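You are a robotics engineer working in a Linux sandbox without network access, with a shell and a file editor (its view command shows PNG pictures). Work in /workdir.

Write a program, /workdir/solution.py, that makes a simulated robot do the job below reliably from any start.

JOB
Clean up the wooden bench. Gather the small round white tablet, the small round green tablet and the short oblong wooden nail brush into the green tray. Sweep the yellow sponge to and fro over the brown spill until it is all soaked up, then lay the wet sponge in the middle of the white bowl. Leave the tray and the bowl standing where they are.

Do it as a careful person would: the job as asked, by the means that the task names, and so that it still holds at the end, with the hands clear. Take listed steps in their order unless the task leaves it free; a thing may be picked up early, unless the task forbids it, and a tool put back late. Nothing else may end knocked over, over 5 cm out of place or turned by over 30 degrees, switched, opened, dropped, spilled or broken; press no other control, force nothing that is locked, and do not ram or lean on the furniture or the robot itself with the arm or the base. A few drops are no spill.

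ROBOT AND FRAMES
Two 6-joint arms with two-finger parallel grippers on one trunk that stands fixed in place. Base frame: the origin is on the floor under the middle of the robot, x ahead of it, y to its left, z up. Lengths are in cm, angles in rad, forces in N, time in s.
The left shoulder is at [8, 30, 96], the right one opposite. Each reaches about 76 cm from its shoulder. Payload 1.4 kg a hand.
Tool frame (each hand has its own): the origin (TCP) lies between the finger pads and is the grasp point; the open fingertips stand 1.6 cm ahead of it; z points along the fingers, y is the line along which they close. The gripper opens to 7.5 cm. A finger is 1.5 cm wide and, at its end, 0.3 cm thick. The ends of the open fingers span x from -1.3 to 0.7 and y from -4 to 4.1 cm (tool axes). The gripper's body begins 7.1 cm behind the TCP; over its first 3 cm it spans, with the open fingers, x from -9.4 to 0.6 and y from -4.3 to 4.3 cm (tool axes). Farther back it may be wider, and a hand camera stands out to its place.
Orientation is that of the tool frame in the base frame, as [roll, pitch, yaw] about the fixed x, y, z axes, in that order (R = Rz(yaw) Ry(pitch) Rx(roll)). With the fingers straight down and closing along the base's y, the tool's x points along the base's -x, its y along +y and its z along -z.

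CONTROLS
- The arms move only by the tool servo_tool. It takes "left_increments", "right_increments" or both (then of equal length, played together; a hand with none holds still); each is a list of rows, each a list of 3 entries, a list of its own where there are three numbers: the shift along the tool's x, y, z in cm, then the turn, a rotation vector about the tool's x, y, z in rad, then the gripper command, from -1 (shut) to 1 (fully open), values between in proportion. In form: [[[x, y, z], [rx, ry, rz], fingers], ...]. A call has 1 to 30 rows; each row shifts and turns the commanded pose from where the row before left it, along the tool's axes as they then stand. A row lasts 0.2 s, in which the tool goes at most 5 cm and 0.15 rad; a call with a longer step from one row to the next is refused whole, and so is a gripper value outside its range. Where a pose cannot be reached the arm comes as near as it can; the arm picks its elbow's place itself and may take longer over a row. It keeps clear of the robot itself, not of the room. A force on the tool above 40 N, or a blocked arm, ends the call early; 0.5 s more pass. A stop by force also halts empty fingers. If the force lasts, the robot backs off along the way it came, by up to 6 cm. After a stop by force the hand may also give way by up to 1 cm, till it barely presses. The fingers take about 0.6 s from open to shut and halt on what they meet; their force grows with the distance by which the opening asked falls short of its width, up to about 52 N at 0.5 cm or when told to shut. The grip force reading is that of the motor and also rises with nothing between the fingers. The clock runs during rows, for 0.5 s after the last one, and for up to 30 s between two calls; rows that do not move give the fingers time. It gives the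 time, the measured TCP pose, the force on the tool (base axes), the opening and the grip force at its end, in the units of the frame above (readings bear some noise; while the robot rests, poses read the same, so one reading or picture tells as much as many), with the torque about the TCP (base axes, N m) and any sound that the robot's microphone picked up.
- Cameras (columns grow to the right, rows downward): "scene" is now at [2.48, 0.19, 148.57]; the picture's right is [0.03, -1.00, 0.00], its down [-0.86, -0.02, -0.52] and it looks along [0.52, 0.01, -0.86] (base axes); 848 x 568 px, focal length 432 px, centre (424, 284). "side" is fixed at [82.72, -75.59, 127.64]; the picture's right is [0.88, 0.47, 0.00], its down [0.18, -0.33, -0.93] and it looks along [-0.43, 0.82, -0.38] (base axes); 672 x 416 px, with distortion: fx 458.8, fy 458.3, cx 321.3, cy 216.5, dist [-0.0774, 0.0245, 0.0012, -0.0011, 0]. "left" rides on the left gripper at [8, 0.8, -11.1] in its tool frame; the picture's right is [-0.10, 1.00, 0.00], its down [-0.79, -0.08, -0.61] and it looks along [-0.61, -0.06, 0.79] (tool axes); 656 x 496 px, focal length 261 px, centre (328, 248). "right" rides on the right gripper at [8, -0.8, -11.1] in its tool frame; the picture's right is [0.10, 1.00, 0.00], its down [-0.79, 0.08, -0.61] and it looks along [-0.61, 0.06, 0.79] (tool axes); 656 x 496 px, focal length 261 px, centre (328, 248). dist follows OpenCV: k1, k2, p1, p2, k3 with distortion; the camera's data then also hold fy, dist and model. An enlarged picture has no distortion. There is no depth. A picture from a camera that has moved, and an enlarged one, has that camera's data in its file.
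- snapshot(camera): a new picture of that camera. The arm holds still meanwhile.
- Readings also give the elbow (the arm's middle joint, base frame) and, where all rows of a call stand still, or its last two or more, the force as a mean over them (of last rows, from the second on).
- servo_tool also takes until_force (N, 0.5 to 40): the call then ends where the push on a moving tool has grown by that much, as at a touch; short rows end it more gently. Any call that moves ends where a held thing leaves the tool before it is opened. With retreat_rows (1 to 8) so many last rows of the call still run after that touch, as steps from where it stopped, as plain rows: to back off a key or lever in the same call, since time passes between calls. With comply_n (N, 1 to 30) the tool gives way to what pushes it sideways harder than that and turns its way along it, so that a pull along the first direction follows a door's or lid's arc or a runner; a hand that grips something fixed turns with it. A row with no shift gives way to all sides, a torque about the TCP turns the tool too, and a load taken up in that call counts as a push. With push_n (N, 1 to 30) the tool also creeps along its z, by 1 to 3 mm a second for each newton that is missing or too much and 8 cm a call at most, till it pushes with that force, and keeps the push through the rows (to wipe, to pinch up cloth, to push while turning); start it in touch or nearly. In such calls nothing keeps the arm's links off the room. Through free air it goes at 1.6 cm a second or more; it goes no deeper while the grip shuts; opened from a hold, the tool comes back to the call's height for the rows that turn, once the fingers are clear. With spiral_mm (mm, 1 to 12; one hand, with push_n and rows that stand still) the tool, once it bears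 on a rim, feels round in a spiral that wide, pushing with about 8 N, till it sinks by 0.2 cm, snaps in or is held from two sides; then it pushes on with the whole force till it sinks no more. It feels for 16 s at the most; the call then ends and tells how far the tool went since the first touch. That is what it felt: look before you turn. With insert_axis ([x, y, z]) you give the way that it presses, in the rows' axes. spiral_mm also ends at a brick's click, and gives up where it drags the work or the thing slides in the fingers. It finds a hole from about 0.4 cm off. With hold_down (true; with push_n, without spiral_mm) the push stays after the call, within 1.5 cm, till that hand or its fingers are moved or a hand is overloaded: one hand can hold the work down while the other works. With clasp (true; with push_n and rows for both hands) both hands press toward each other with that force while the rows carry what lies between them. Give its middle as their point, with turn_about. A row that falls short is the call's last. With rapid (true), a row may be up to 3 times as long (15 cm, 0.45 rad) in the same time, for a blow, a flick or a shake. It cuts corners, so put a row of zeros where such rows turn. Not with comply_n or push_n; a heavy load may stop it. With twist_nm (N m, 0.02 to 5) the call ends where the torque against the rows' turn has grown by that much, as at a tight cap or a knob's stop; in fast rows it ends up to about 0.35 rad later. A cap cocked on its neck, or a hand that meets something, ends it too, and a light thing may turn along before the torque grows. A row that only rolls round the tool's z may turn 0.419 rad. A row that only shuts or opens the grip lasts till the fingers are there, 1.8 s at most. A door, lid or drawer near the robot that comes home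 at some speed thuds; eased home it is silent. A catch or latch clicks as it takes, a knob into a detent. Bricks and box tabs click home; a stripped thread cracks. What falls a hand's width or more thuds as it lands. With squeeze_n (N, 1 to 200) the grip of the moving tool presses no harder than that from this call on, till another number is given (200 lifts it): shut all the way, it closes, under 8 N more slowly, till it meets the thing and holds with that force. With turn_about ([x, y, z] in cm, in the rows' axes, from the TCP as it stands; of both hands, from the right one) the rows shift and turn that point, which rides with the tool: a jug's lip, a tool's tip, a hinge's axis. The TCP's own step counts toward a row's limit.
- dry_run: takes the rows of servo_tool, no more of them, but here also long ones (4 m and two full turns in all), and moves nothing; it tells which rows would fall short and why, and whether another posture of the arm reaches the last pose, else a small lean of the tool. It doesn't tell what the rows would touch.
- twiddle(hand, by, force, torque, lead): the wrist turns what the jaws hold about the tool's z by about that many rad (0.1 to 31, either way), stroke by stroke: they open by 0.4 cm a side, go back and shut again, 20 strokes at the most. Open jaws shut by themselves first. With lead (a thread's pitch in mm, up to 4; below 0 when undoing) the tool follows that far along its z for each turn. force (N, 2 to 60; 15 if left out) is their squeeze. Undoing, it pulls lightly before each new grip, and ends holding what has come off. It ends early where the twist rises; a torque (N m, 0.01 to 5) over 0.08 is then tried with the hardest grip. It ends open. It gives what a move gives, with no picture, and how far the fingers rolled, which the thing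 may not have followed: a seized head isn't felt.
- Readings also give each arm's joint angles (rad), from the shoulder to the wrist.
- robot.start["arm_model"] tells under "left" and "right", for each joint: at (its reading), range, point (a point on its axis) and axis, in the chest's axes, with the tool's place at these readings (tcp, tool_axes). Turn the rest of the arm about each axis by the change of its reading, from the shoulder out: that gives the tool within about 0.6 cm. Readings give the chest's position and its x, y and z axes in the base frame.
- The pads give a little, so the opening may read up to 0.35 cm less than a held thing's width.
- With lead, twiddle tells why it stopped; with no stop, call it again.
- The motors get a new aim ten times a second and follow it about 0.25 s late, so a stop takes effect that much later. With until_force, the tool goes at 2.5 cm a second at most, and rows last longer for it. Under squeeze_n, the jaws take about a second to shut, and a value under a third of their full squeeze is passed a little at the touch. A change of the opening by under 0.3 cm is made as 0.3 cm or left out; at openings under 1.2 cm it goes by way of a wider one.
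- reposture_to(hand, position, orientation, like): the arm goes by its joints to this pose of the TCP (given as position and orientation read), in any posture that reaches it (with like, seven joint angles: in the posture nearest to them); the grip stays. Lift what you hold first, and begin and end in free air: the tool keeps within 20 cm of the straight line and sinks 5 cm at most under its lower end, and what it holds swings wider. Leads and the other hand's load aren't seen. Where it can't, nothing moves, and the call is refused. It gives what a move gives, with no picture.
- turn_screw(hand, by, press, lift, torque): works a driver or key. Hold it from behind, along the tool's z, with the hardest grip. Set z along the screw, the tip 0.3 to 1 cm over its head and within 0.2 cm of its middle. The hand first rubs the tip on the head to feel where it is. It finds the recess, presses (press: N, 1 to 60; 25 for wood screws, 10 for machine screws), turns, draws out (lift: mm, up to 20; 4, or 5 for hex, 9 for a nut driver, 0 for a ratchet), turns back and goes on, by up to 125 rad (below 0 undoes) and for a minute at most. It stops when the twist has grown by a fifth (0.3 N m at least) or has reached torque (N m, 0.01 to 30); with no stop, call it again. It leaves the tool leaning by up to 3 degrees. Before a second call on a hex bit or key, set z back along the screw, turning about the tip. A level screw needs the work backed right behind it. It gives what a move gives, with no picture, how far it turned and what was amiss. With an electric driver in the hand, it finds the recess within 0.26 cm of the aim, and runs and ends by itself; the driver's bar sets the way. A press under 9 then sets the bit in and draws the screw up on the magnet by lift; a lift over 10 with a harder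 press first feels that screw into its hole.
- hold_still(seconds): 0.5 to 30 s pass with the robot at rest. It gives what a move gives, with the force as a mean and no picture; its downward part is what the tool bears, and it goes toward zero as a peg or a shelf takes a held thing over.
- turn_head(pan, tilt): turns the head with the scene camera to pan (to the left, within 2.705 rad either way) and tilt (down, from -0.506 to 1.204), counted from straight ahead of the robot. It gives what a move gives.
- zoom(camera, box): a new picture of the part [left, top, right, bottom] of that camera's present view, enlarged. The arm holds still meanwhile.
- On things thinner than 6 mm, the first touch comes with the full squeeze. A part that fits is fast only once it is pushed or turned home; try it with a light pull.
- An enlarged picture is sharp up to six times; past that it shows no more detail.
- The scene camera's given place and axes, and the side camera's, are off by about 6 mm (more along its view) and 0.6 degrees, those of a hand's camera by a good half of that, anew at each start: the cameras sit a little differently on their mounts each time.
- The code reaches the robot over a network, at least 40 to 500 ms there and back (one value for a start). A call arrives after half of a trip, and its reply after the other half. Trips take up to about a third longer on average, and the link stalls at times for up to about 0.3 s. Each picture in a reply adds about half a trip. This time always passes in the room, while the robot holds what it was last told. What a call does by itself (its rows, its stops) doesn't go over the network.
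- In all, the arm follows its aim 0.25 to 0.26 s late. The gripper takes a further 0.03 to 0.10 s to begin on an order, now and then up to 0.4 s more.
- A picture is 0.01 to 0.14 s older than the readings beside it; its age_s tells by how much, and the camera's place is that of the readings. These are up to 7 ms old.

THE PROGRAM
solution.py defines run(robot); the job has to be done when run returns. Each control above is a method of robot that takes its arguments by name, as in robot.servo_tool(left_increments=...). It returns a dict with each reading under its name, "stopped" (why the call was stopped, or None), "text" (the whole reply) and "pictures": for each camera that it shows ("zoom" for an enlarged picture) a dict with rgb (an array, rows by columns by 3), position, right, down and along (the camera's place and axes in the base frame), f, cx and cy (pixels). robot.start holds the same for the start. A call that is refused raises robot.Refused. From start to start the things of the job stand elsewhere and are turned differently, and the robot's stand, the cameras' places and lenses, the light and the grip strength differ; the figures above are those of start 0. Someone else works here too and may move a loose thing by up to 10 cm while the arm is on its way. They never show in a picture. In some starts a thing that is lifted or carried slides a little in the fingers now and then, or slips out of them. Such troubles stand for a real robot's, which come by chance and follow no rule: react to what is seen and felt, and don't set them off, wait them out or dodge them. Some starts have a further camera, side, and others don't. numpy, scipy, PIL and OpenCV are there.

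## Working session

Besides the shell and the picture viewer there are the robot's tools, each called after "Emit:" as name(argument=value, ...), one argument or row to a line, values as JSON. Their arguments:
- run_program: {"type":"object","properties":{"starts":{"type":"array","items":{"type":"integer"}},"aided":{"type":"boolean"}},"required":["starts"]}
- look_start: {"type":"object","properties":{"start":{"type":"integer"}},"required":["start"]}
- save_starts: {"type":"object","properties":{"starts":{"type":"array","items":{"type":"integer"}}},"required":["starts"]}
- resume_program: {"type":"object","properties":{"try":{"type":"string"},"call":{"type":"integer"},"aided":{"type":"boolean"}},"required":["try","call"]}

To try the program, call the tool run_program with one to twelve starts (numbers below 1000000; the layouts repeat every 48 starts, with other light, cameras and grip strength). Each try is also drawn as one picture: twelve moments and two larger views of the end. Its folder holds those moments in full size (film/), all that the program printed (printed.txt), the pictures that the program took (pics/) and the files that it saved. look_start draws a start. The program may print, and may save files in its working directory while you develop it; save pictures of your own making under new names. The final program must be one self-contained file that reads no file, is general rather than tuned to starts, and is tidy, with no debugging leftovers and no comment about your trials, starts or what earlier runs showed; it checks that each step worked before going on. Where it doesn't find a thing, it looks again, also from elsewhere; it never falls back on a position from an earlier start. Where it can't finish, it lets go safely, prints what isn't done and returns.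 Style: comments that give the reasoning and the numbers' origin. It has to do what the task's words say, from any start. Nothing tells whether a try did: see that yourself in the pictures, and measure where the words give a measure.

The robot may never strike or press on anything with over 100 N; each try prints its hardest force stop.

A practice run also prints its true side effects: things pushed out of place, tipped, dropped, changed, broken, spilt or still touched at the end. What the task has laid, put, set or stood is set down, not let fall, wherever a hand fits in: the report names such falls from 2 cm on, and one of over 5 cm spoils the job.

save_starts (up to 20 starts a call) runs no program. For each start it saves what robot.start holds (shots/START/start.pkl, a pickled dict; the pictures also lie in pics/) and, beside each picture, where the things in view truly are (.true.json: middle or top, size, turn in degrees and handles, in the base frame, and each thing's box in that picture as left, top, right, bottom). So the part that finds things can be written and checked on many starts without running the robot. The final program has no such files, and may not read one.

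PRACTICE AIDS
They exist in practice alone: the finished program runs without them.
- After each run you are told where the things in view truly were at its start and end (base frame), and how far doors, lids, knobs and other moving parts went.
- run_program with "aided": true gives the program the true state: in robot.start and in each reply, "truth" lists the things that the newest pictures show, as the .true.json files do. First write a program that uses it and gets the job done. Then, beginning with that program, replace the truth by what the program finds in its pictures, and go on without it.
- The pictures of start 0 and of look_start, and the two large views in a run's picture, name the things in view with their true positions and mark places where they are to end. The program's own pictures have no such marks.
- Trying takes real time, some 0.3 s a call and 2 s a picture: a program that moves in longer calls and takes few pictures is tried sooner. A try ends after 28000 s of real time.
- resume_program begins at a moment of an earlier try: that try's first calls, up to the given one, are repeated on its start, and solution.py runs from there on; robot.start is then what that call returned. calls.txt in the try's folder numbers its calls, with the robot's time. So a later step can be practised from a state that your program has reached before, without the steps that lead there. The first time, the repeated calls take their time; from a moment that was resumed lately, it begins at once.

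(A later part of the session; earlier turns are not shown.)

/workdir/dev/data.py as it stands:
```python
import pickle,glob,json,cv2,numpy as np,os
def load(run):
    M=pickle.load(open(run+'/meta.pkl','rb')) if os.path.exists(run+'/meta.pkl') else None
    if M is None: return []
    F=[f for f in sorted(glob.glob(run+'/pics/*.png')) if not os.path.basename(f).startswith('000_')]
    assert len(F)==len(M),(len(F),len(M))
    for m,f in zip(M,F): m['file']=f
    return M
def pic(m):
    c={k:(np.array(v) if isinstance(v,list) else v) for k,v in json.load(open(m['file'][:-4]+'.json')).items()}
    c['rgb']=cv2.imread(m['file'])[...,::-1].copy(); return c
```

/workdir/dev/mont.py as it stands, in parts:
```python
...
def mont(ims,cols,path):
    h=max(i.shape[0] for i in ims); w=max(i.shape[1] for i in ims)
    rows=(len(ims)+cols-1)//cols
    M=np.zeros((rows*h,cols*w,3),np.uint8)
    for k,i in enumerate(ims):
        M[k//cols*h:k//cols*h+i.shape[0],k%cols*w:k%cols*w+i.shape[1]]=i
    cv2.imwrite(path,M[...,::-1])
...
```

```bash
cd /workdir && cat src/e_job.py dev/trace.py dev/build.sh
```

```text
# ------------------------------------------------------------------- the job

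ATTEMPTS = 6            # at each thing, before it is left undone
MOVED = 4.5             # head and hand camera differ by up to 3.5 cm; more means that it was moved
MIDDLE = 1.6            # the sponge counts as in the bowl's middle within this
PUDDLE = 200            # grid points, 8 cm2: no other brown thing on the bench is as large


@dataclass(frozen=True)
class Load:
    """What a hand holds, and the pose it was taken in."""
    arm: Arm
    kind: str
    grasp: Plan


class Job:
    """Looks at the bench, does the next thing that is not yet done, and looks again."""

    def __init__(self, robot):
        self.robot = robot
        self.left, self.right = self.arms = Arm(robot, "left"), Arm(robot, "right")
        self.things = {}            # as of the last survey
        self.overview = None        # that survey's first view
        self.spill = None           # its points as first seen
        self.dry = False
        self.load = None
        self.tried = {kind: [] for kind in HOLDS}
        self.misses = dict.fromkeys([*SHAPES, SPILL], 0)

    # Looking

    def head_view(self):
        return View(self.robot.snapshot(camera="scene")["pictures"]["scene"])

    def close_view(self, wide, area):
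        """An enlargement of an area of the bench, given the head's present view."""
        pixels = wide.project(grid(*area.T, [BENCH_Z]))
        size = np.array(wide.hidden.shape[::-1])
        box = np.r_[np.clip(pixels.min(0), 0, size - 40), np.clip(pixels.max(0), 40, size)]
        return View(self.robot.zoom(camera="scene", box=box.astype(int).tolist())["pictures"]["zoom"])

    def views(self):
        """Ever more searching looks: the whole bench, enlarged, sideways, then from the hands."""
        yield self.overview
        for y in (0, 35, -35):
            yield self.close_view(self.overview, np.array([[28, y - 30], [78, y + 30]]))
        for pan in (0.5, -0.5):
            self.robot.turn_head(pan=pan, tilt=1.05)
            yield self.head_view()
        for arm in self.arms:
            for x, y, heading in ((42, 50, -10), (46, 30, 0), (42, 4, 10), (40, 4, -50)):
                arm.travel(np.array([x, y * arm.outward, CLEAR_Z + 8]), attitude(heading * arm.outward, 15),
                           CLEAR_Z + 5)
                yield arm.look()
            arm.park()

    def home(self):
        """Both hands beside the robot, and the head facing the bench."""
        for arm in self.arms:
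            arm.park()
        self.robot.turn_head(pan=0.05, tilt=0.9)

    def survey(self):
        """Find everything afresh. A thing that two full searches missed is not searched for again."""
        self.home()
        self.overview, self.things = self.head_view(), {}
        for view in self.views():
            for kind in SHAPES:
                if kind not in self.things and (thing := view.find(kind)):
                    self.things[kind] = self.grounded(thing, view)
            if self.spill is None:
                self.spill = next((patch for patch in view.puddles(WORK_AREA) if len(patch) > PUDDLE), None)
            missing = [kind for kind in SHAPES if kind not in self.things] + [SPILL] * (self.spill is None)
            if all(self.misses[kind] >= 2 for kind in missing):
                break
        for kind in missing:
            self.misses[kind] += 1
        if view is not self.overview:
            self.home()

    def grounded(self, thing, view):
        """The sighting at the height of what it lies on; the head's line of sight then shifts it."""
        floor = max([0.0] + [FLOOR[kind] for kind in FLOOR if thing.kind in HOLDS and self.holds(kind, thing)])
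        thing = replace(thing, foot=np.r_[thing.foot[:2], BENCH_Z + floor])
        return view.fit(thing) if floor and not view.on_hand else thing

    def holds(self, container, thing):
        return thing is not None and container in self.things and self.things[container].covers(thing)

    def others(self, kind):
        return [thing for thing in self.things.values() if thing.kind != kind]

    def leftovers(self):
        """The points at and around the spill that are still wet."""
        area = np.array([self.spill.min(0) - 4, self.spill.max(0) + 4])[:, :2]
        view = self.close_view(self.overview, area + [[-3], [3]])
        for thing in self.others(SPONGE):
            view.hide(thing.hull())
        return np.vstack([np.empty((0, 3))] + view.puddles(area))

    # Taking and setting down

    def sight(self, arm, expected):
        """The thing in the hand's camera; if it is not about where expected, start over."""
        thing = arm.look().find(expected.kind, expected)
        if thing is None or apart(thing.foot, expected.foot) > MOVED:
            raise Trouble(f"the {expected.kind} is not where it was")
        turned = 0 if thing.shape.round else (thing.yaw - expected.yaw + 90) % 180 - 90
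        if abs(turned) > 20:
            raise Trouble(f"the {expected.kind} has been turned")
        return replace(thing, yaw=expected.yaw + turned)

    def check_hold(self):
        low, high = HOLDS[self.load.kind].widths
        if not low < self.load.arm.opening < high:
            raise Trouble(f"the {self.load.kind} is not in the fingers")

    def pick(self, arm, thing, plan):
        """Close in on a thing in stages, aiming anew at each, then grip it and check the grip."""
        kind, hold = thing.kind, HOLDS[thing.kind]
        self.tried[kind].append(plan)
        first_yaw = thing.yaw
        arm.set_grip(hold.opening, rows=0)
        arm.travel(np.r_[plan.point[:2], CLEAR_Z], plan.axes, CLEAR_Z)
        # The fingertips stop 1.5 cm over the thing for the second look, and again for the correction.
        for _ in range(2):
            thing = self.sight(arm, thing)
            plan = replace(plan, point=thing.foot + hold.height * UP)
            axes = turn_z(thing.yaw - first_yaw) @ plan.axes
            arm.settle(thing.foot + (thing.shape.size[2] + 2.2) * UP, axes)
        if thing.shape.round:
            self.straddle(arm, thing, axes)
        else:
            arm.settle(plan.point, axes, step=1.0)
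        self.load = Load(arm, kind, replace(plan, point=arm.point, angles=angles_of(arm.axes)))
        arm.set_grip(0, rows=5, squeeze_n=hold.squeeze)
        self.check_hold()

    def straddle(self, arm, tablet, axes):
        """Stand the fingertips on the bench beside a tablet, with its middle between the pads."""
        for _ in range(3):
            arm.touch_down(tablet.foot[2] + TABLET_HOLD.height, axes)
            tablet = self.sight(arm, tablet)
            along, across, high = (arm.point - tablet.foot) @ turn_z(angles_of(arm.axes)[0])
            # The pads are 1.4 cm wide, and the tips have to be lower than the tablet's top.
            if abs(along) < 0.55 and abs(across) < 1.0 and high < 1.6:
                return
            arm.rise(tablet.foot[2] + 3.0, axes)
            arm.settle(tablet.foot + 3.0 * UP, axes)
        raise Trouble(f"the fingers do not get down beside the {tablet.kind}")

    def carry(self, plan):
        """Lift the load till it clears the tray by 2.5 cm, and swing it over a planned pose."""
        arm, height = self.load.arm, CLEAR_Z - 0.5 + HOLDS[self.load.kind].height
        arm.rise(height)
        self.check_hold()
        arm.travel(np.r_[plan.point[:2], height + 0.5], plan.axes, CLEAR_Z - 0.5)
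        self.check_hold()

    def set_down(self, point, axes):
        """Lower the load until it is borne, then open just enough and go straight up."""
        arm, shape = self.load.arm, SHAPES[self.load.kind]
        arm.settle(np.r_[point[:2], arm.point[2]], axes, within=0.5)
        arm.settle(point + 2.2 * UP, axes, within=0.4)
        if not arm.touch_down(point[2] + 0.7, axes, deeper=3.0):
            raise Trouble(f"nothing bears the {self.load.kind}")
        self.load = None
        arm.set_grip(shape.size[1] + 1.3)
        arm.rise(CLEAR_Z)

    def let_go(self):
        """After trouble: put back what is still held where it was taken, and clear the hands."""
        if self.load:
            arm, grasp = self.load.arm, self.load.grasp
            try:
                self.check_hold()
                if apart(arm.point, grasp.point) > 3:
                    self.carry(grasp)
                self.set_down(grasp.point, grasp.axes)
            except Trouble:
                self.load = None
                arm.set_grip(HOLDS[SPONGE].opening)
        for arm in self.arms:
            arm.rise(CLEAR_Z)

    # The steps

    def gather(self, kind):
        """Into the tray; if that hand reaches it badly, the other first brings it nearer."""
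        thing, tray, others = self.things[kind], self.things[TRAY], self.others(kind)
        near, far = self.arms if tray.foot[1] > 0 else self.arms[::-1]
        plans = {arm: plan_grasp(arm, thing, others, self.tried[kind]) for arm in self.arms}
        costs = {arm: plan.cost + 4 * (arm is far) for arm, plan in plans.items() if plan}
        if not costs:
            self.tried[kind].append(None)
            raise Trouble(f"the {kind} is out of reach")
        arm = min(costs, key=costs.get)
        self.pick(arm, thing, plans[arm])
        for _ in range(3):
            if arm is near:
                spots, cost = tray_spots(tray, kind, self.overview.place)
            else:
                spots = self.overview.bare_spots(thing.shape.size[0] / 2 + 2.5)
                cost = (apart(spots, np.r_[near.model.base, 0]) / 25) ** 2
            plan = plan_put(arm, kind, self.load.grasp, spots, cost, others)
            if plan is None:
                break
            self.carry(plan)
            # The arm hides part of the tray now, so failing to see it is no sign that it moved.
            seen = self.head_view().find(TRAY, tray)
            if seen is None or apart(seen.foot, tray.foot) < 2:
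                return self.set_down(plan.point, plan.axes)
            tray = self.things[TRAY] = seen
            others = self.others(kind)
        raise Trouble(f"no place to set the {kind} down")

    def wipe(self, wet, press):
        """Sweep the held sponge to and fro over the wet points, aiming `press` cm into the bench."""
        arm, grasp = self.load.arm, self.load.grasp
        yaw = arm.model.bearing(wet.mean(0)) / 2        # half-way between the arm's line and square on
        axes = attitude(yaw, *grasp.angles[1:])
        strokes = wipe_strokes(wet, yaw)
        # Shorten the strokes that would take the sponge to within 1.5 cm of another thing.
        for _ in range(20):
            for stroke in strokes:
                hull = Thing(SPONGE, stroke, yaw).hull()
                if any(thing.beyond(hull).min() < 1.5 for thing in self.others(SPONGE)):
                    stroke += 0.1 * (wet.mean(0) - stroke)
        height = BENCH_Z + HOLDS[SPONGE].height
        if apart(arm.point, strokes[0]) > 9 or self.holds(BOWL, self.things[SPONGE]):
            self.carry(replace(grasp, point=strokes[0], angles=angles_of(axes)))
        else:
            arm.rise(grasp.point[2] + 2)
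        arm.settle(np.r_[strokes[0, :2], height + 3], axes, within=0.5)
        if not arm.touch_down(height + 1, axes, deeper=3.5):
            raise Trouble("the sponge does not meet the bench")
        level = arm.point[2] - press
        corners = np.vstack([arm.aim, strokes + (level - BENCH_Z) * UP])
        points = np.vstack([np.linspace(a, b, 6)[1:] for a, b in zip(corners, corners[1:])])
        arm.follow(points, np.array([arm.model.eased(point, axes) for point in points]), step=2.0)
        self.check_hold()
        arm.rise(height + 3)

    def wipe_and_stow(self):
        """Wipe until the bench shows no liquid, then lay the sponge in the middle of the bowl."""
        sponge, bowl, others = self.things[SPONGE], self.things[BOWL], self.others(SPONGE)
        arm = self.right if bowl.foot[1] < 0 else self.left
        lean = wiping_lean(arm, self.spill, arm.model.bearing(self.spill.mean(0)) / 2)
        plan = plan_grasp(arm, sponge, others, self.tried[SPONGE], lean)
        if plan is None:
            self.tried[SPONGE].append(None)
            raise Trouble("the sponge is out of reach")
        self.pick(arm, sponge, plan)
        others = [thing for thing in others if thing.kind != BOWL]
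        put = plan_put(arm, SPONGE, self.load.grasp, bowl.foot[None] + FLOOR[BOWL] * UP, np.zeros(1), others)
        if put is None:
            raise Trouble("the bowl is out of reach")
        wet = self.spill
        for press in (0.8, 1.2, 1.6, 2.0):
            if self.dry:
                break
            self.wipe(wet, press)
            self.carry(put)         # which also takes the hand out of the head's view of the spill
            wet = self.leftovers()
            self.dry = not len(wet)
        if apart(arm.point, put.point) > 3:
            self.carry(put)
        for _ in range(2):
            # Both as the hand sees them, since the sponge may have shifted in the fingers.
            view = arm.look(empty=False)
            held = view.fit(Thing(SPONGE, arm.point - HOLDS[SPONGE].height * UP, angles_of(arm.axes)[0]))
            view.hide(held.hull())
            bowl = view.find(BOWL, bowl)
            if bowl is None:
                raise Trouble("the bowl is not where it was")
            offset = arm.point - held.foot if held.match > 0.4 else HOLDS[SPONGE].height * UP
            target = bowl.foot + FLOOR[BOWL] * UP + offset
            if apart(target, arm.point) < 3:
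                break
            arm.settle(np.r_[target[:2], arm.point[2]], put.axes, within=0.5)
        self.set_down(target, put.axes)

    # Keeping track

    def undone(self):
        """What the last survey leaves to do: a description for each kind of thing concerned."""
        tasks = {kind: f"the {kind} is not in the tray"
                 for kind in LITTER if not self.holds(TRAY, self.things.get(kind))}
        sponge, bowl = self.things.get(SPONGE), self.things.get(BOWL)
        if not self.dry:
            tasks[SPONGE] = "the spill is not all soaked up"
        elif not sponge or not bowl or apart(sponge.foot, bowl.foot) > MIDDLE:
            tasks[SPONGE] = "the sponge is not in the middle of the bowl"
        return tasks

    def advance(self):
        """Survey the bench and do the next step; False when there is none that can be done."""
        self.survey()
        self.dry = self.dry and not len(self.leftovers())
        seen = {*self.things, *[SPILL] * (self.spill is not None)}
        for kind in self.undone():
            missing = {kind, *((BOWL, SPILL) if kind == SPONGE else (TRAY,))} - seen
            if any(self.misses[lost] < 2 for lost in missing):
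                return True
            if not missing and len(self.tried[kind]) < ATTEMPTS:
                self.wipe_and_stow() if kind == SPONGE else self.gather(kind)
                return True
        return False


def run(robot):
    job = Job(robot)
    for _ in range(5 * ATTEMPTS):
        try:
            if not job.advance():
                break
        except (Trouble, robot.Refused) as trouble:
            print(f"Starting over, as {trouble}.")
            with suppress(Trouble, robot.Refused):
                job.let_go()
    for task in job.undone().values():
        print(f"Not done: {task}.")


# ---- development tracing (not part of the final program)
import functools, traceback
np.set_printoptions(precision=2, suppress=True, linewidth=200)
_log = open("log.txt", "w")
_print = print
def log(*a): _print(*a, file=_log, flush=True)
def print(*a): log("PRINT", *a); _print(*a)
def _f(x):
    if isinstance(x, Thing): return "%s%s yaw %.0f m %.2f" % (x.kind[:5], x.foot, x.yaw, x.match)
    if isinstance(x, Plan): return "plan%s %s cost %.2f crowd %.2f" % (x.point, x.angles, x.cost, x.crowding)
    if isinstance(x, Arm): return x.side
    if isinstance(x, np.ndarray): return str(x) if x.size <= 3 else ("axes%s" % angles_of(x).round() if x.shape == (3, 3) else "array%s" % (x.shape,))
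    if isinstance(x, float): return "%.2f" % x
    return str(x)[:30]
def _wrap(cls, name, indent, after=None):
    fn = getattr(cls, name)
    @functools.wraps(fn)
    def w(self, *a, **k):
        if cls is Job and after is None: log(indent + name, *map(_f, a))
        r = fn(self, *a, **k)
        if after: log(indent + name, *map(_f, a), "->", _f(r), after(self))
        return r
    setattr(cls, name, w)
for n in ("gather", "pick", "carry", "set_down", "wipe", "wipe_and_stow", "let_go", "straddle"): _wrap(Job, n, "")
_wrap(Job, "survey", "", lambda s: "\n   " + "\n   ".join(map(_f, s.things.values())) + "\n   spill %s" % (None if s.spill is None else (len(s.spill), s.spill.min(0), s.spill.max(0)),))
_wrap(Job, "leftovers", "", lambda s: "")
_st = lambda s: "at %s lag %s ang %s w %.2f t %.0f" % (s.point, s.lag, angles_of(s.axes).round(), s.opening, _T[0])
for n in ("settle", "touch_down", "set_grip", "travel", "rise"): _wrap(Arm, n, "    ", _st)
_find = View.find
def _tf(self, kind, near=None, **k):
    r = _find(self, kind, near, **k)
    if near is not None or r is None: log("  find", kind, "hand" if self.on_hand else "head", "->", _f(r))
    return r
View.find = _tf
_T = [0]
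_read = Arm._read
def _tr(self, reply): _T[0] = reply.get("time_s", 0); _read(self, reply)
Arm._read = _tr
_run = run
def run(robot):
    try: _run(robot)
    except Exception: log(traceback.format_exc()); raise
#!/bin/bash
cd /workdir
cat src/a_head.py src/b_vision.py src/c_arm.py src/d_plan.py src/e_job.py > solution.py
if [ "$1" != final ]; then cat dev/trace.py >> solution.py; fi
python -m py_compile solution.py && wc -l solution.py
```

```bash
cd /workdir && grep -v "^    " runs/007_start13/log.txt | cut -c1-150 | head -150; ls runs/007_start13 runs/007_start13/pics | head -100
```

```text
survey -> None 
   tray[52.48 25.16 86.  ] yaw 89 m 0.87
   bowl[ 60.62 -39.29  86.  ] yaw 0 m 0.67
   white[49.6  -4.28 86.  ] yaw -0 m 0.87
   green[67.67 11.23 86.  ] yaw 0 m 0.84
   nail [46.26  2.37 86.  ] yaw 14 m 0.82
   spong[ 56.35 -25.99  86.  ] yaw 11 m 0.86
   spill (1547, array([ 48.8, -19.8,  86. ]), array([ 56.6, -10. ,  86. ]))
gather white tablet
pick left white[49.6  -4.28 86.  ] yaw -0 m 0.87 plan[49.6  -4.28 86.8 ] [-40.  25.   0.] cost 0.69 crowd 0.00
  find white tablet hand -> white[49.95 -3.72 86.31] yaw -2 m 0.84
  find white tablet hand -> white[49.89 -3.69 86.34] yaw 1 m 0.82
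straddle left white[49.89 -3.69 86.34] yaw -0 m 0.82 axes[-40.  25.   0.]
  find white tablet hand -> white[50.1  -4.02 86.13] yaw 3 m 0.74
  find white tablet hand -> white[49.9  -3.82 86.27] yaw 2 m 0.75
carry plan[52.62 31.16 87.35] [ 0.   20.    0.21] cost 0.31 crowd 0.00
  find tray head -> tray[52.47 25.18 86.  ] yaw 89 m 0.77
set_down [52.62 31.16 87.35] axes[ 0. 20.  0.]
survey -> None 
   tray[52.48 25.17 86.  ] yaw 89 m 0.87
   bowl[ 60.61 -39.28  86.  ] yaw 0 m 0.67
   white[51.97 30.84 86.4 ] yaw -0 m 0.92
   green[67.66 11.24 86.  ] yaw 0 m 0.85
   nail [46.26  2.36 86.  ] yaw 14 m 0.82
   spong[ 56.36 -25.99  86.  ] yaw 11 m 0.86
   spill (1547, array([ 48.8, -19.8,  86. ]), array([ 56.6, -10. ,  86. ]))
gather green tablet
pick left green[67.66 11.24 86.  ] yaw 0 m 0.85 plan[67.66 11.24 86.8 ] [-25.   42.5   0. ] cost 4.89 crowd 0.64
  find green tablet hand -> None
PRINT Starting over, as the green tablet is not where it was.
let_go
survey -> None 
   tray[52.48 25.16 86.  ] yaw 89 m 0.87
   bowl[ 60.62 -39.29  86.  ] yaw 0 m 0.67
   white[51.96 30.84 86.4 ] yaw -0 m 0.91
   green[67.67 11.25 86.  ] yaw 0 m 0.85
   nail [46.24  2.32 86.  ] yaw 14 m 0.83
   spong[ 56.34 -25.99  86.  ] yaw 11 m 0.86
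   spill (1547, array([ 48.8, -19.8,  86. ]), array([ 56.6, -10. ,  86. ]))
gather green tablet
pick left green[67.67 11.25 86.  ] yaw 0 m 0.85 plan[67.67 11.25 86.8 ] [-20.   42.5   0. ] cost 5.26 crowd 0.65
  find green tablet hand -> None
PRINT Starting over, as the green tablet is not where it was.
let_go
survey -> None 
   tray[52.48 25.17 86.  ] yaw 89 m 0.87
   bowl[ 60.61 -39.29  86.  ] yaw 0 m 0.67
   white[51.96 30.84 86.4 ] yaw -0 m 0.91
   green[67.67 11.24 86.  ] yaw 0 m 0.84
   nail [46.21  2.33 86.  ] yaw 14 m 0.82
   spong[ 56.35 -26.    86.  ] yaw 11 m 0.86
   spill (1547, array([ 48.8, -19.8,  86. ]), array([ 56.6, -10. ,  86. ]))
gather green tablet
pick left green[67.67 11.24 86.  ] yaw 0 m 0.84 plan[67.67 11.24 86.8 ] [-30.   42.5   2.5] cost 5.70 crowd 0.66
  find green tablet hand -> None
PRINT Starting over, as the green tablet is not where it was.
let_go
survey -> None 
   tray[52.48 25.17 86.  ] yaw 89 m 0.87
   bowl[ 60.61 -39.29  86.  ] yaw 0 m 0.67
   white[51.96 30.84 86.4 ] yaw -0 m 0.91
   green[67.66 11.25 86.  ] yaw 0 m 0.85
   nail [46.23  2.35 86.  ] yaw 14 m 0.83
   spong[ 56.35 -25.99  86.  ] yaw 11 m 0.86
   spill (1547, array([ 48.8, -19.8,  86. ]), array([ 56.6, -10. ,  86. ]))
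gather green tablet
pick left green[67.66 11.25 86.  ] yaw 0 m 0.85 plan[67.66 11.25 86.8 ] [-20.   42.5  -2.5] cost 6.02 crowd 0.64
  find green tablet hand -> None
PRINT Starting over, as the green tablet is not where it was.
let_go
survey -> None 
   tray[52.48 25.17 86.  ] yaw 89 m 0.87
   bowl[ 60.62 -39.29  86.  ] yaw 0 m 0.67
   white[51.96 30.84 86.4 ] yaw -0 m 0.92
   green[67.66 11.26 86.  ] yaw 0 m 0.85
   nail [46.29  2.36 86.  ] yaw 14 m 0.82
   spong[ 56.35 -26.    86.  ] yaw 11 m 0.86
   spill (1547, array([ 48.8, -19.8,  86. ]), array([ 56.6, -10. ,  86. ]))
gather green tablet
pick left green[67.66 11.26 86.  ] yaw 0 m 0.85 plan[67.66 11.26 86.8 ] [-15.   42.5  -5. ] cost 6.40 crowd 0.66
  find green tablet hand -> None
PRINT Starting over, as the green tablet is not where it was.
let_go
survey -> None 
   tray[52.48 25.17 86.  ] yaw 89 m 0.87
   bowl[ 60.61 -39.28  86.  ] yaw 0 m 0.67
   white[51.96 30.84 86.4 ] yaw -0 m 0.92
   green[67.66 11.24 86.  ] yaw 0 m 0.85
   nail [46.29  2.36 86.  ] yaw 13 m 0.82
   spong[ 56.35 -25.99  86.  ] yaw 12 m 0.86
   spill (1547, array([ 48.8, -19.8,  86. ]), array([ 56.6, -10. ,  86. ]))
gather green tablet
pick left green[67.66 11.24 86.  ] yaw 0 m 0.85 plan[67.66 11.24 86.8 ] [-30.   42.5   2.5] cost 6.51 crowd 0.66
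  find green tablet hand -> None
PRINT Starting over, as the green tablet is not where it was.
let_go
survey -> None 
   tray[52.48 25.16 86.  ] yaw 89 m 0.87
   bowl[ 60.61 -39.29  86.  ] yaw 0 m 0.67
   white[51.96 30.84 86.4 ] yaw -0 m 0.91
   green[67.66 11.25 86.  ] yaw 0 m 0.85
   nail [46.26  2.35 86.  ] yaw 14 m 0.82
   spong[ 56.34 -25.98  86.  ] yaw 11 m 0.86
   spill (1547, array([ 48.8, -19.8,  86. ]), array([ 56.6, -10. ,  86. ]))
gather nail brush
pick left nail [46.26  2.35 86.  ] yaw 14 m 0.82 plan[46.26  2.35 87.9 ] [13.65 12.5   0.  ] cost 0.24 crowd 0.00
  find nail brush hand -> nail [46.68  3.05 86.54] yaw 13 m 0.81
  find nail brush hand -> nail [46.74  3.18 86.43] yaw 13 m 0.78
carry plan[52.48 25.16 88.46] [ 0.   10.    0.49] cost 0.11 crowd 0.00
  find tray head -> tray[52.46 25.18 86.  ] yaw 88 m 0.66
set_down [52.48 25.16 88.46] axes[ 0. 10.  0.]
survey -> None 
   tray[52.48 25.16 86.  ] yaw 89 m 0.87
   bowl[ 60.62 -39.29  86.  ] yaw 0 m 0.67
   white[51.97 30.84 86.4 ] yaw -0 m 0.92
   green[67.66 11.24 86.  ] yaw 0 m 0.85
   nail [52.27 24.63 86.4 ] yaw 2 m 0.91
   spong[ 56.35 -25.99  86.  ] yaw 12 m 0.86
   spill (1547, array([ 48.8, -19.8,  86. ]), array([ 56.6, -10. ,  86. ]))
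wipe_and_stow
pick right spong[ 56.35 -25.99  86.  ] yaw 12 m 0.86 plan[ 56.35 -25.99  87.8 ] [11.5 17.5  0. ] cost 0.34 crowd 0.00
  find sponge hand -> spong[ 56.37 -25.37  86.73] yaw 12 m 0.86
  find sponge hand -> spong[ 56.47 -25.11  86.56] yaw 12 m 0.86
wipe array(1547, 3) 0.80
carry plan[ 60.62 -39.29  89.57] [-15.    25.     0.09] cost 1.56 crowd 0.00
leftovers -> [] 
  find bowl hand -> bowl[ 61.3  -38.45  85.67] yaw 1 m 0.68
set_down [ 61.06 -38.08  89.33] axes[-15.  25.   0.]
survey -> None 
   tray[52.48 25.16 86.  ] yaw 89 m 0.87
   bowl[ 60.54 -39.22  86.  ] yaw 0 m 0.63
   white[51.96 30.84 86.4 ] yaw -0 m 0.92
   green[67.67 11.24 86.  ] yaw 0 m 0.85
   nail [52.27 24.64 86.4 ] yaw 2 m 0.91
   spong[ 62.39 -40.18  87.1 ] yaw 160 m 0.65
   spill (1547, array([ 48.8, -19.8,  86. ]), array([ 56.6, -10. ,  86. ]))
leftovers -> [] 
wipe_and_stow
pick right spong[ 62.39 -40.18  87.1 ] yaw 160 m 0.65 plan[ 62.39 -40.18  88.9 ] [340.26  30.     0.  ] cost 12.44 crowd 2.86
  find sponge hand -> spong[ 60.66 -38.38  87.38] yaw 162 m 0.87
  find sponge hand -> spong[ 61.3  -38.34  87.29] yaw 162 m 0.73
  find bowl hand -> None
PRINT Starting over, as the bowl is not where it was.
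let_go
set_down [ 61.35 -38.43  88.8 ] axes[-18.  30.   0.]
survey -> None 
   tray[52.48 25.16 86.  ] yaw 89 m 0.87
   bowl[ 60.54 -39.22  86.  ] yaw 0 m 0.63
   white[51.97 30.85 86.4 ] yaw -0 m 0.92
   green[67.66 11.25 86.  ] yaw 0 m 0.84
runs/007_start13:
calls.txt
film
film.png
log.txt
pics
printed.txt
solution.py

runs/007_start13/pics:
000_left.json
000_left.png
000_right.json
000_right.png
000_scene.json
000_scene.png
000_side.json
000_side.png
007_scene.json
007_scene.png
010_left.json
010_left.png
017_left.json
017_left.png
026_left.json
026_left.png
034_left.json
034_left.png
039_scene.json
039_scene.png
052_scene.json
052_scene.png
055_left.json
055_left.png
059_scene.json
059_scene.png
062_left.json
062_left.png
066_scene.json
066_scene.png
069_left.json
069_left.png
073_scene.json
073_scene.png
076_left.json
076_left.png
080_scene.json
080_scene.png
082_left.json
082_left.png
087_scene.json
087_scene.png
089_left.json
089_left.png
093_scene.json
093_scene.png
095_left.json
095_left.png
099_left.json
099_left.png
107_scene.json
107_scene.png
118_scene.json
118_scene.png
120_right.json
120_right.png
127_right.json
127_right.png
147_zoom.json
147_zoom.png
148_right.json
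148_right.png
160_scene.json
160_scene.png
161_zoom.json
161_zoom.png
163_right.json
163_right.png
166_right.json
166_right.png
172_right.json
172_right.png
185_scene.json
185_scene.png
186_zoom.json
186_zoom.png
188_right.json
188_right.png
191_right.json
191_right.png
199_right.json
199_right.png
212_scene.json
212_scene.png
213_zoom.json
213_zoom.png
215_right.json
215_right.png
218_right.json
218_right.png
```

```bash
cd /workdir && cat dev/v1.py dev/v3.py dev/mont.py dev/wiped.py
```

```text
import sys,time,pickle; sys.path.insert(0,'dev')
exec(open('src/a_head.py').read()); exec(open('src/b_vision.py').read())
from data import *; from mont import mont
np.set_printoptions(precision=2,suppress=True,linewidth=200)
RUNS=['runs/004_start3']+[f'runs/005_start{s}' for s in (2,7,9,15,17,18)]
def draw(im,v,t,col=(255,0,255),s=1):
    p,n=v.outline(t.hull()); u=(v.project(p)+.5)*s-.5
    cv2.polylines(im,[np.int32(u*16)],True,col,1,cv2.LINE_AA,4)
if __name__=='__main__':
    FOUND=0.0
    ims=[]
    for r in RUNS:
        M=load(r)
        for m in M:
            if m['tag'] not in sys.argv[1:]: continue
            p=pic(m); t0=time.time(); v=View(p); out=[]; im=p['rgb'].copy()
            for k in SHAPES:
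                t=v.find(k)
                if t is None: out.append(k[:5]+' none'); continue
                draw(im,v,t)
                if k in m['truth']:
                    e=t.foot-m['truth'][k][0]; dy=(t.yaw-m['truth'][k][1]+90)%180-90
                    out.append('%s %.2f %5.1f %5.1f %s'%(k[:5],t.match,e[0],e[1],'' if t.shape.round else '%3.0f'%dy))
            print(r[-7:],m['tag'],' | '.join(out),'%.1fs'%(time.time()-t0)); ims.append(im[170:400,150:720])
    mont(ims,3,'dev/a.png')
from v1 import *
def cams(r):
    d=pickle.load(open('shots/0/start.pkl','rb')); out={}
    n=int(r.split('start')[1])
    d=pickle.load(open(f'shots/{n}/start.pkl','rb'))
    for s in ('left','right'):
        ax=Rotation.from_euler('xyz',d[s+'_orientation']).as_matrix()
        out[s]=HandCamera(d['pictures'][s],np.array(d[s+'_position'])+ax@PINCH,ax,d[s+'_gripper_width'])
    return out
if __name__=='__main__':
    import v1; v1.FOUND=0
    ims=[]; want=sys.argv[1]
    for r in RUNS:
        C=cams(r); print(r,[(c.error,round(c.match,2)) for c in C.values()]); last={}
        for m in load(r):
            st=m['tag'].split()[0]; k=m['tag'][len(st)+1:]
            if st in('look','low','at') and k.startswith(want):
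                side,pt,ax,w=m['arm']; p=pic(m)
                v=C[side].view(p,w,st!='at')
                if k in m['truth']: last[k]=m['truth'][k]
                f,yaw=last[k]
                t=v.find(k,f+[1,-1,0])
                tipz=min((pt+ax@(np.array([x,y*w/2,1.6])-PINCH))[2] for x in(-.7,.65) for y in(-1,1))
                lean=np.degrees(np.arccos(-ax[2,2]))
                if t is None: print('  ',m['tag'],None); ims.append(p['rgb'][40:300,180:480]); continue
                print('   %-18s lean %2.0f match %.2f'%(m['tag'],lean,t.match),t.foot-f,'' if t.shape.round else '%.0f'%((t.yaw-yaw+90)%180-90),'tip over foot %.2f'%(tipz-t.foot[2]))
                im=cv2.resize(p['rgb'],None,fx=2,fy=2); draw(im,v,t,s=2); c=(v.project(t.foot+[0,0,1])*2).astype(int); h=90 if t.shape.round else 200
                ims.append(cv2.resize(im[max(c[1]-h,0):max(c[1]-h,0)+2*h,c[0]-h:c[0]+h],(270,270)))
    mont(ims,6,'dev/a.png')
import pickle,sys,cv2,numpy as np,json,os
def mont(ims,cols,path):
    h=max(i.shape[0] for i in ims); w=max(i.shape[1] for i in ims)
    rows=(len(ims)+cols-1)//cols
    M=np.zeros((rows*h,cols*w,3),np.uint8)
    for k,i in enumerate(ims):
        M[k//cols*h:k//cols*h+i.shape[0],k%cols*w:k%cols*w+i.shape[1]]=i
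    cv2.imwrite(path,M[...,::-1])
if __name__=='__main__':
    S=[int(a) for a in sys.argv[2:]]
    ims=[]
    for s in S:
        d=pickle.load(open(f'shots/{s}/start.pkl','rb'))
        im=d['pictures']['scene']['rgb'][:380].copy()
        cv2.putText(im,str(s),(5,25),0,1,(255,255,0),2)
        ims.append(im)
    mont(ims,2,sys.argv[1])
import sys,glob,cv2,numpy as np; sys.path.insert(0,'dev')
from mont import mont
ims=[]
for r in sys.argv[1:]:
    z=sorted(glob.glob(r+'/pics/*zoom.png')); s=sorted(glob.glob(r+'/pics/*scene.png'))
    a=cv2.resize(cv2.imread(z[-1])[...,::-1],(318,213),interpolation=cv2.INTER_AREA) if z else np.zeros((213,318,3),np.uint8)
    b=cv2.imread(s[-1])[175:388,140:730,::-1]
    im=np.hstack([b,a]).copy(); cv2.putText(im,r.split('/')[-1],(4,16),0,.55,(255,255,0),2); ims.append(im)
mont(ims,2,'dev/a.png')
```

```bash
cd /workdir && python - <<'E'
import sys; sys.path.insert(0,'dev')
import cv2; from mont import mont
r='runs/007_start13/pics/'
mont([cv2.imread(r+f)[...,::-1] for f in ('055_left.png','148_right.png','172_right.png','160_scene.png')],2,'dev/a.png')
E
grep -n "travel" runs/007_start13/log.txt | sed -n 1,8p | cut -c1-200
```

```text
2:    travel [18. 52. 97.] axes[60. -0.  0.] 95.00 -> None at [17.92 51.93 96.94] lag [-0.08 -0.07 -0.06] ang [60.  0.  0.] w 7.49 t 5
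4:    travel [ 18. -52.  97.] axes[-60.  -0.   0.] 95.00 -> None at [ 18.03 -52.21  96.83] lag [ 0.03 -0.21 -0.17] ang [-60.  -1.  -0.] w 7.49 t 9
16:    travel [49.6  -4.28 95.  ] axes[-40.  25.   0.] 95.00 -> None at [49.31 -4.17 95.54] lag [-0.29  0.11  0.54] ang [-40.  28.   0.] w 5.40 t 17
31:    travel [52.62 31.16 95.8 ] axes[ 0. 20.  0.] 94.50 -> None at [52.65 31.21 95.27] lag [ 0.03  0.04 -0.53] ang [-0. 19.  0.] w 2.96 t 48
40:    travel [18. 52. 97.] axes[60. -0.  0.] 95.00 -> None at [18.12 52.24 96.88] lag [ 0.12  0.24 -0.12] ang [60. -0.  0.] w 4.26 t 64
52:    travel [67.66 11.24 95.  ] axes[-25.  42.   0.] 95.00 -> None at [67.64 11.42 95.19] lag [-0.02  0.18  0.19] ang [-25.  47.   1.] w 5.36 t 71
59:    travel [18. 52. 97.] axes[60. -0.  0.] 95.00 -> None at [18.38 52.1  96.85] lag [ 0.38  0.1  -0.15] ang [60.  0. -0.] w 5.36 t 77
71:    travel [67.67 11.25 95.  ] axes[-20.  42.  -0.] 95.00 -> None at [67.58 11.45 95.42] lag [-0.09  0.2   0.43] ang [-20.  47.   0.] w 5.36 t 85
```

View /workdir/dev/a.png

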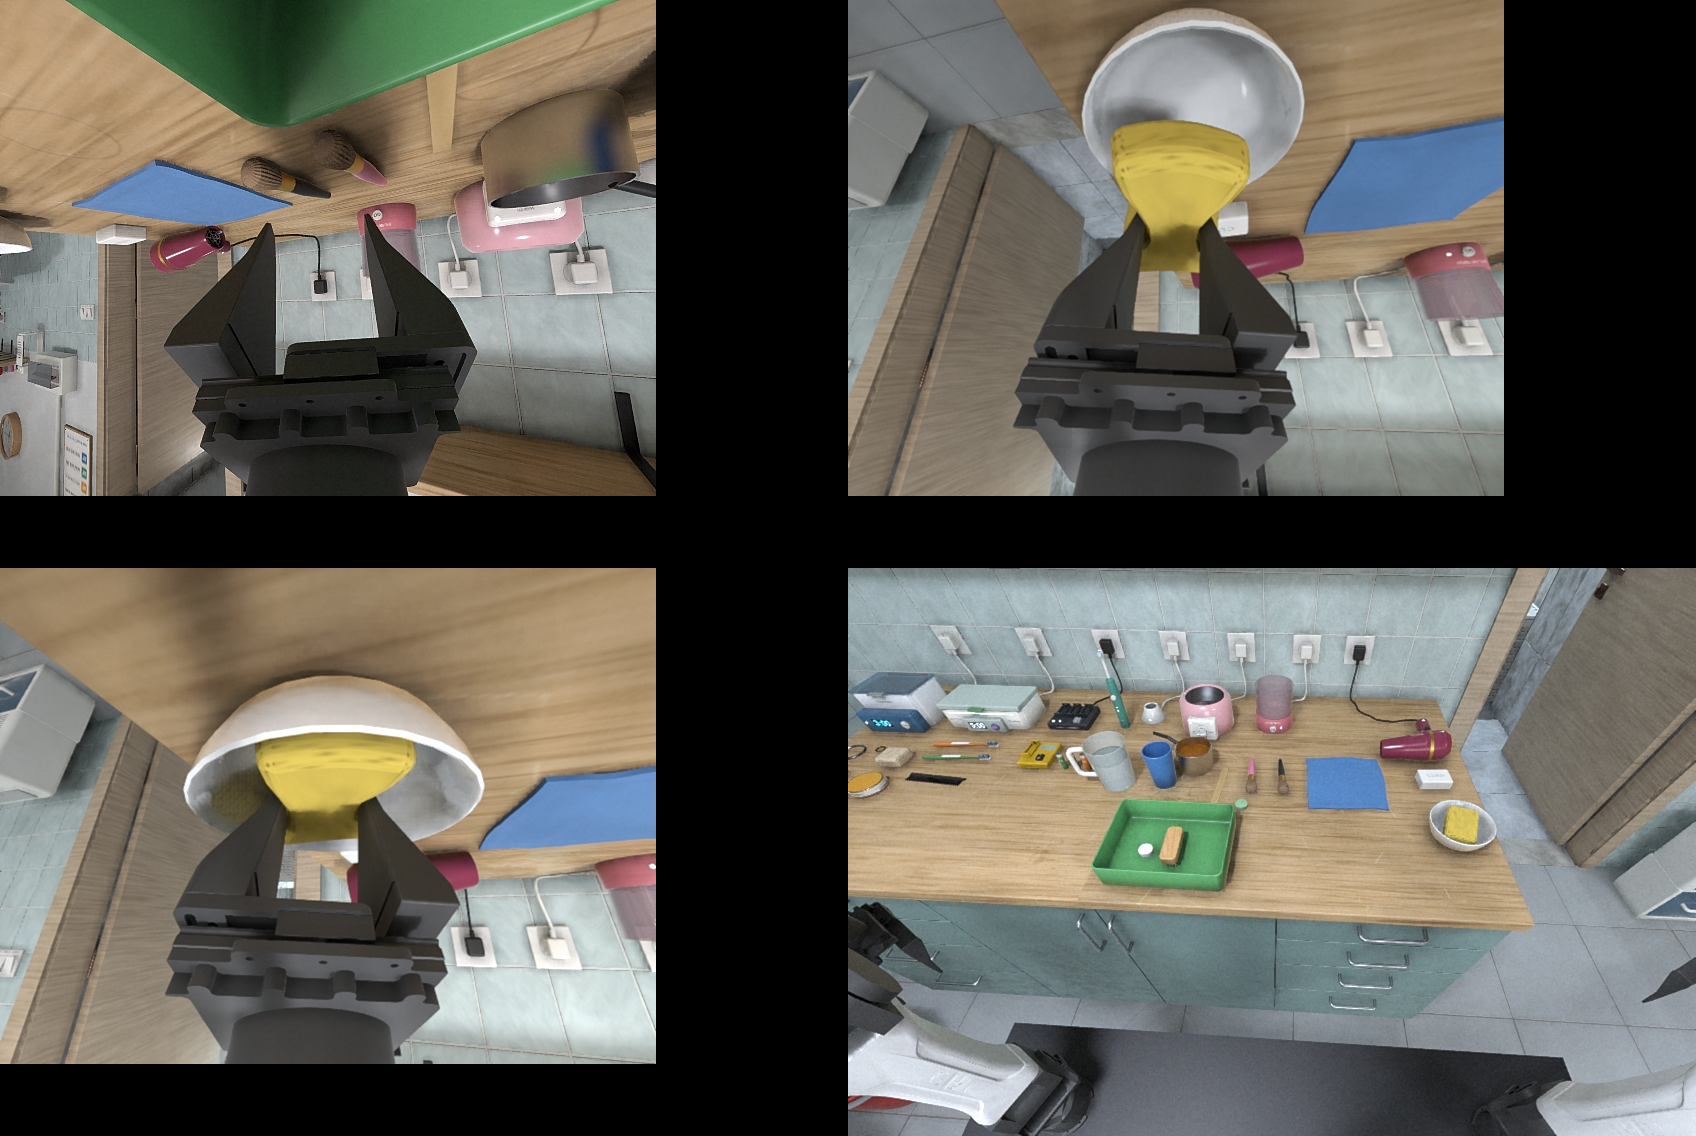

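```bash
cd /workdir && grep -v "^    " runs/007_start2/log.txt | grep -v "^   [tbwn]\|^   spill\|^survey\|^let_go" | cut -c1-150 | head -120; ls shots; cat shots/13/pics/000_scene.true.json | head -c 1500; cat dev/data.py
```

```text
   green[60.45 -3.38 86.  ] yaw -0 m 0.90
   spong[ 57.44 -23.5   86.  ] yaw 12 m 0.86
gather white tablet
pick left white[41.8  -6.76 86.  ] yaw -0 m 0.90 plan[41.8  -6.76 86.8 ] [-45.  15.   0.] cost 0.25 crowd 0.00
  find white tablet hand -> white[41.44 -9.58 87.21] yaw -1 m 0.89
  find white tablet hand -> white[41.04 -9.45 87.18] yaw 1 m 0.89
straddle left white[41.04 -9.45 87.18] yaw -0 m 0.89 axes[-45.  15.   0.]
  find white tablet hand -> white[40.98 -9.34 86.97] yaw 1 m 0.90
carry plan[53.64 27.55 87.35] [ 0.   10.    0.03] cost 0.11 crowd 0.00
  find tray head -> tray[52.55 33.88 86.  ] yaw 99 m 0.46
set_down [53.64 27.55 87.35] axes[ 0. 10.  0.]
   green[60.44 -3.37 86.  ] yaw -0 m 0.90
   spong[ 57.44 -23.5   86.  ] yaw 12 m 0.86
gather green tablet
pick left green[60.44 -3.37 86.  ] yaw -0 m 0.90 plan[60.44 -3.37 86.8 ] [-10.   42.5   0. ] cost 2.52 crowd 0.00
  find green tablet hand -> green[60.6  -5.57 87.93] yaw 0 m 0.89
  find green tablet hand -> green[66.94 -6.38 86.01] yaw -3 m 0.70
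PRINT Starting over, as the green tablet is not where it was.
   green[60.44 -3.37 86.  ] yaw -0 m 0.90
   spong[ 57.45 -23.5   86.  ] yaw 12 m 0.86
gather green tablet
pick left green[60.44 -3.37 86.  ] yaw -0 m 0.90 plan[60.44 -3.37 86.8 ] [-5.  42.5 -2.5] cost 3.01 crowd 0.00
  find green tablet hand -> green[60.78 -5.55 87.94] yaw -9 m 0.89
  find green tablet hand -> None
PRINT Starting over, as the green tablet is not where it was.
   green[60.45 -3.37 86.  ] yaw -0 m 0.90
   spong[ 57.44 -23.5   86.  ] yaw 12 m 0.86
gather green tablet
pick left green[60.45 -3.37 86.  ] yaw -0 m 0.90 plan[60.45 -3.37 86.8 ] [-10.   42.5   0. ] cost 3.38 crowd 0.00
  find green tablet hand -> green[60.75 -5.54 87.92] yaw 4 m 0.89
  find green tablet hand -> green[66.66 -6.49 85.98] yaw -4 m 0.71
PRINT Starting over, as the green tablet is not where it was.
   green[60.44 -3.37 86.  ] yaw -0 m 0.90
   spong[ 57.44 -23.5   86.  ] yaw 12 m 0.86
gather green tablet
pick left green[60.44 -3.37 86.  ] yaw -0 m 0.90 plan[60.44 -3.37 86.8 ] [ 0.  42.5 -5. ] cost 3.81 crowd 0.00
  find green tablet hand -> green[60.69 -5.56 87.96] yaw -0 m 0.89
  find green tablet hand -> None
PRINT Starting over, as the green tablet is not where it was.
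   green[60.45 -3.38 86.  ] yaw -0 m 0.90
   spong[ 57.43 -23.5   86.  ] yaw 12 m 0.86
gather green tablet
pick left green[60.45 -3.38 86.  ] yaw -0 m 0.90 plan[60.45 -3.38 86.8 ] [-10.   42.5   0. ] cost 4.10 crowd 0.00
  find green tablet hand -> green[60.95 -5.47 87.99] yaw 3 m 0.89
  find green tablet hand -> green[67.15 -6.49 85.97] yaw -3 m 0.71
PRINT Starting over, as the green tablet is not where it was.
   green[60.44 -3.37 86.  ] yaw -0 m 0.90
   spong[ 57.44 -23.5   86.  ] yaw 12 m 0.86
gather green tablet
pick left green[60.44 -3.37 86.  ] yaw -0 m 0.90 plan[60.44 -3.37 86.8 ] [-45.   42.5  -2.5] cost 4.26 crowd 0.45
  find green tablet hand -> green[61.31 -5.64 87.78] yaw -2 m 0.89
  find green tablet hand -> green[60.88 -5.52 87.72] yaw 0 m 0.89
straddle left green[60.88 -5.52 87.72] yaw -0 m 0.89 axes[-45.  42.  -3.]
  find green tablet hand -> green[60.93 -5.55 87.61] yaw 1 m 0.84
carry plan[51.61 39.37 87.58] [15.   30.   -1.58] cost 0.86 crowd 0.00
  find tray head -> tray[52.61 33.54 86.  ] yaw 100 m 0.74
set_down [51.61 39.37 87.58] axes[15. 30. -2.]
   green[52.1  39.74 86.4 ] yaw -0 m 0.90
   spong[ 57.43 -23.49  86.  ] yaw 12 m 0.86
gather nail brush
pick left nail [51.62 -0.27 86.  ] yaw 116 m 0.74 plan[51.62 -0.27 87.9 ] [295.77  25.     0.  ] cost 0.82 crowd 0.00
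  find nail brush hand -> nail [52.88 -2.21 87.29] yaw 110 m 0.77
  find nail brush hand -> nail [52.55 -2.4  87.1 ] yaw 110 m 0.76
carry plan[54.23 33.75 88.46] [ 0.   25.    1.81] cost 0.51 crowd 0.00
  find tray head -> tray[52.76 33.55 86.  ] yaw 99 m 0.73
set_down [54.23 33.75 88.46] axes[ 0. 25.  2.]
   green[52.09 39.74 86.4 ] yaw 0 m 0.90
   spong[ 57.45 -23.5   86.  ] yaw 12 m 0.86
wipe_and_stow
pick right spong[ 57.45 -23.5   86.  ] yaw 12 m 0.86 plan[ 57.45 -23.5   87.8 ] [11.98 20.    0.  ] cost 0.45 crowd 0.00
  find sponge hand -> spong[ 56.08 -26.33  87.24] yaw 13 m 0.85
  find sponge hand -> spong[ 56.34 -25.76  86.4 ] yaw 14 m 0.87
wipe array(1494, 3) 0.80
carry plan[ 55.24 -37.62  88.9 ] [-15.    20.     0.09] cost 0.25 crowd 0.00
leftovers -> [] 
  find bowl hand -> bowl[ 54.26 -39.85  85.94] yaw 1 m 0.73
  find bowl hand -> bowl[ 54.16 -39.65  85.36] yaw -3 m 0.72
set_down [ 53.3  -39.78  90.04] axes[-15.  20.   0.]
   green[52.09 39.74 86.4 ] yaw 0 m 0.90
   spong[ 56.72 -38.25  87.1 ] yaw 163 m 0.64
leftovers -> [] 
wipe_and_stow
pick right spong[ 56.72 -38.25  87.1 ] yaw 163 m 0.64 plan[ 56.72 -38.25  88.9 ] [342.88  20.     0.  ] cost 11.95 crowd 2.88
  find sponge hand -> spong[ 53.48 -40.2   87.77] yaw 167 m 0.75
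  find sponge hand -> spong[ 53.74 -39.76  87.03] yaw 167 m 0.77
  find bowl hand -> bowl[ 54.76 -38.98  84.7 ] yaw 0 m 0.50
set_down [ 52.88 -39.99  88.97] axes[-15.  20.   0.]
   green[52.08 39.75 86.4 ] yaw 0 m 0.90
   spong[ 56.6  -38.53  87.1 ] yaw 159 m 0.63
leftovers -> [] 
wipe_and_stow
pick right spong[ 56.6  -38.53  87.1 ] yaw 159 m 0.63 plan[ 56.6  -38.53  88.9 ] [338.89  20.     0.  ] cost 12.35 crowd 2.88
  find sponge hand -> spong[ 53.29 -40.07  87.94] yaw 162 m 0.70
  find sponge hand -> spong[ 53.39 -39.74  87.1 ] yaw 162 m 0.67
  find bowl hand -> bowl[ 54.65 -38.97  84.65] yaw 3 m 0.52
set_down [ 52.76 -39.93  88.44] axes[-15.  20.   0.]
   green[52.08 39.74 86.4 ] yaw 0 m 0.90
   spong[ 56.58 -38.68  87.1 ] yaw 156 m 0.62
leftovers -> [] 
wipe_and_stow
pick right spong[ 56.58 -38.68  87.1 ] yaw 156 m 0.62 plan[ 56.58 -38.68  88.9 ] [336.49  20.     0.  ] cost 12.73 crowd 2.88
  find sponge hand -> spong[ 52.8  -40.1   88.19] yaw 159 m 0.76
  find sponge hand -> spong[ 53.21 -39.76  87.16] yaw 159 m 0.61
  find bowl hand -> bowl[ 54.53 -39.09  84.81] yaw 9 m 0.50
set_down [ 53.02 -39.81  87.59] axes[-15.  20.   0.]
   green[52.1  39.74 86.4 ] yaw 0 m 0.90
   spong[ 56.58 -38.61  87.1 ] yaw 158 m 0.62
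leftovers -> [] 
wipe_and_stow
pick right spong[ 56.58 -38.61  87.1 ] yaw 158 m 0.62 plan[ 56.58 -38.61  88.9 ] [338.16  35.     0.  ] cost 13.13 crowd 2.85
  find sponge hand -> spong[ 53.09 -39.65  87.29] yaw 159 m 0.78
  find sponge hand -> None
PRINT Starting over, as the sponge is not where it was.
   green[52.08 39.74 86.4 ] yaw 0 m 0.90
   spong[ 56.59 -38.61  87.1 ] yaw 158 m 0.62
leftovers -> [] 
wipe_and_stow
pick right spong[ 56.59 -38.61  87.1 ] yaw 158 m 0.62 plan[ 56.59 -38.61  88.9 ] [338.13  20.     0.  ] cost 13.40 crowd 2.88
  find sponge hand -> spong[ 52.95 -39.94  88.04] yaw 161 m 0.72
  find sponge hand -> spong[ 53.41 -39.74  87.09] yaw 161 m 0.61
0
10
11
12
13
14
15
16
17
18
19
2
3
4
5
6
7
8
9
{"time_s": 0.0, "things": [{"name": "descaling tablet", "centre": [49.9, -3.5, 86.6], "size": [3.2, 3.0, 1.2], "yaw": -6.0, "tilt": 0, "foot_top_z": [86.0, 87.2], "box": [394, 247, 409, 262]}, {"name": "peg tray", "top": [52.7, 25.6, 86.4], "size": [25.2, 19.2], "yaw": -91.0}, {"name": "toilet tablet", "centre": [67.9, 12.0, 86.6], "size": [3.2, 3.0, 1.2], "yaw": 156.0, "tilt": 0, "foot_top_z": [86.0, 87.2], "box": [320, 196, 334, 209]}, {"name": "nail brush", "centre": [46.7, 3.2, 87.7], "size": [9.5, 3.6, 3.4], "yaw": 14.0, "tilt": 0, "foot_top_z": [86.0, 89.4], "box": [356, 245, 385, 289]}, {"name": "cleaning sponge", "centre": [57.0, -25.0, 87.7], "corners": [[62.2, -27.1, 87.7], [61.1, -21.2, 87.7], [51.9, -22.8, 87.7], [52.9, -28.8, 87.7]], "top_z": 89.4, "box": [471, 193, 510, 237]}, {"name": "manicure bowl", "top": [61.4, -38.3, 86.4], "size": [6.7, 6.7], "yaw": 94.0}, {"name": "peg tray", "centre": [52.7, 25.6, 89.0], "size": [26.0, 20.0, 6.0], "yaw": -91.0, "tilt": 0, "foot_top_z": [86.0, 92.0], "box": [187, 203, 326, 303]}, {"name": "manicure bowl",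 "centre": [61.4, -38.3, 88.3], "size": [14.0, 14.0, 4.6], "yaw": 94.0, "tilt": 0, "foot_top_z": [86.0, 90.6], "box": [515, 166, 548, 210]}, {"name": "right bench top drawer", "centre": [58.8, -23.0, 73.6], "handles": [[38.1, -23.0, 77.5]], "moves": "slides", "axis": [-1.0, 0.0, 0.0], "now": 0.0, "shut_open": [0.0, 34.3], "box": [384, 280, 602, 330]}, {"name": "right bench second drawer", "centre": [58.7, -23.0, 59.3], "import pickle,glob,json,cv2,numpy as np,os
def load(run):
    M=pickle.load(open(run+'/meta.pkl','rb')) if os.path.exists(run+'/meta.pkl') else None
    if M is None: return []
    F=[f for f in sorted(glob.glob(run+'/pics/*.png')) if not os.path.basename(f).startswith('000_')]
    assert len(F)==len(M),(len(F),len(M))
    for m,f in zip(M,F): m['file']=f
    return M
def pic(m):
    c={k:(np.array(v) if isinstance(v,list) else v) for k,v in json.load(open(m['file'][:-4]+'.json')).items()}
    c['rgb']=cv2.imread(m['file'])[...,::-1].copy(); return c
```

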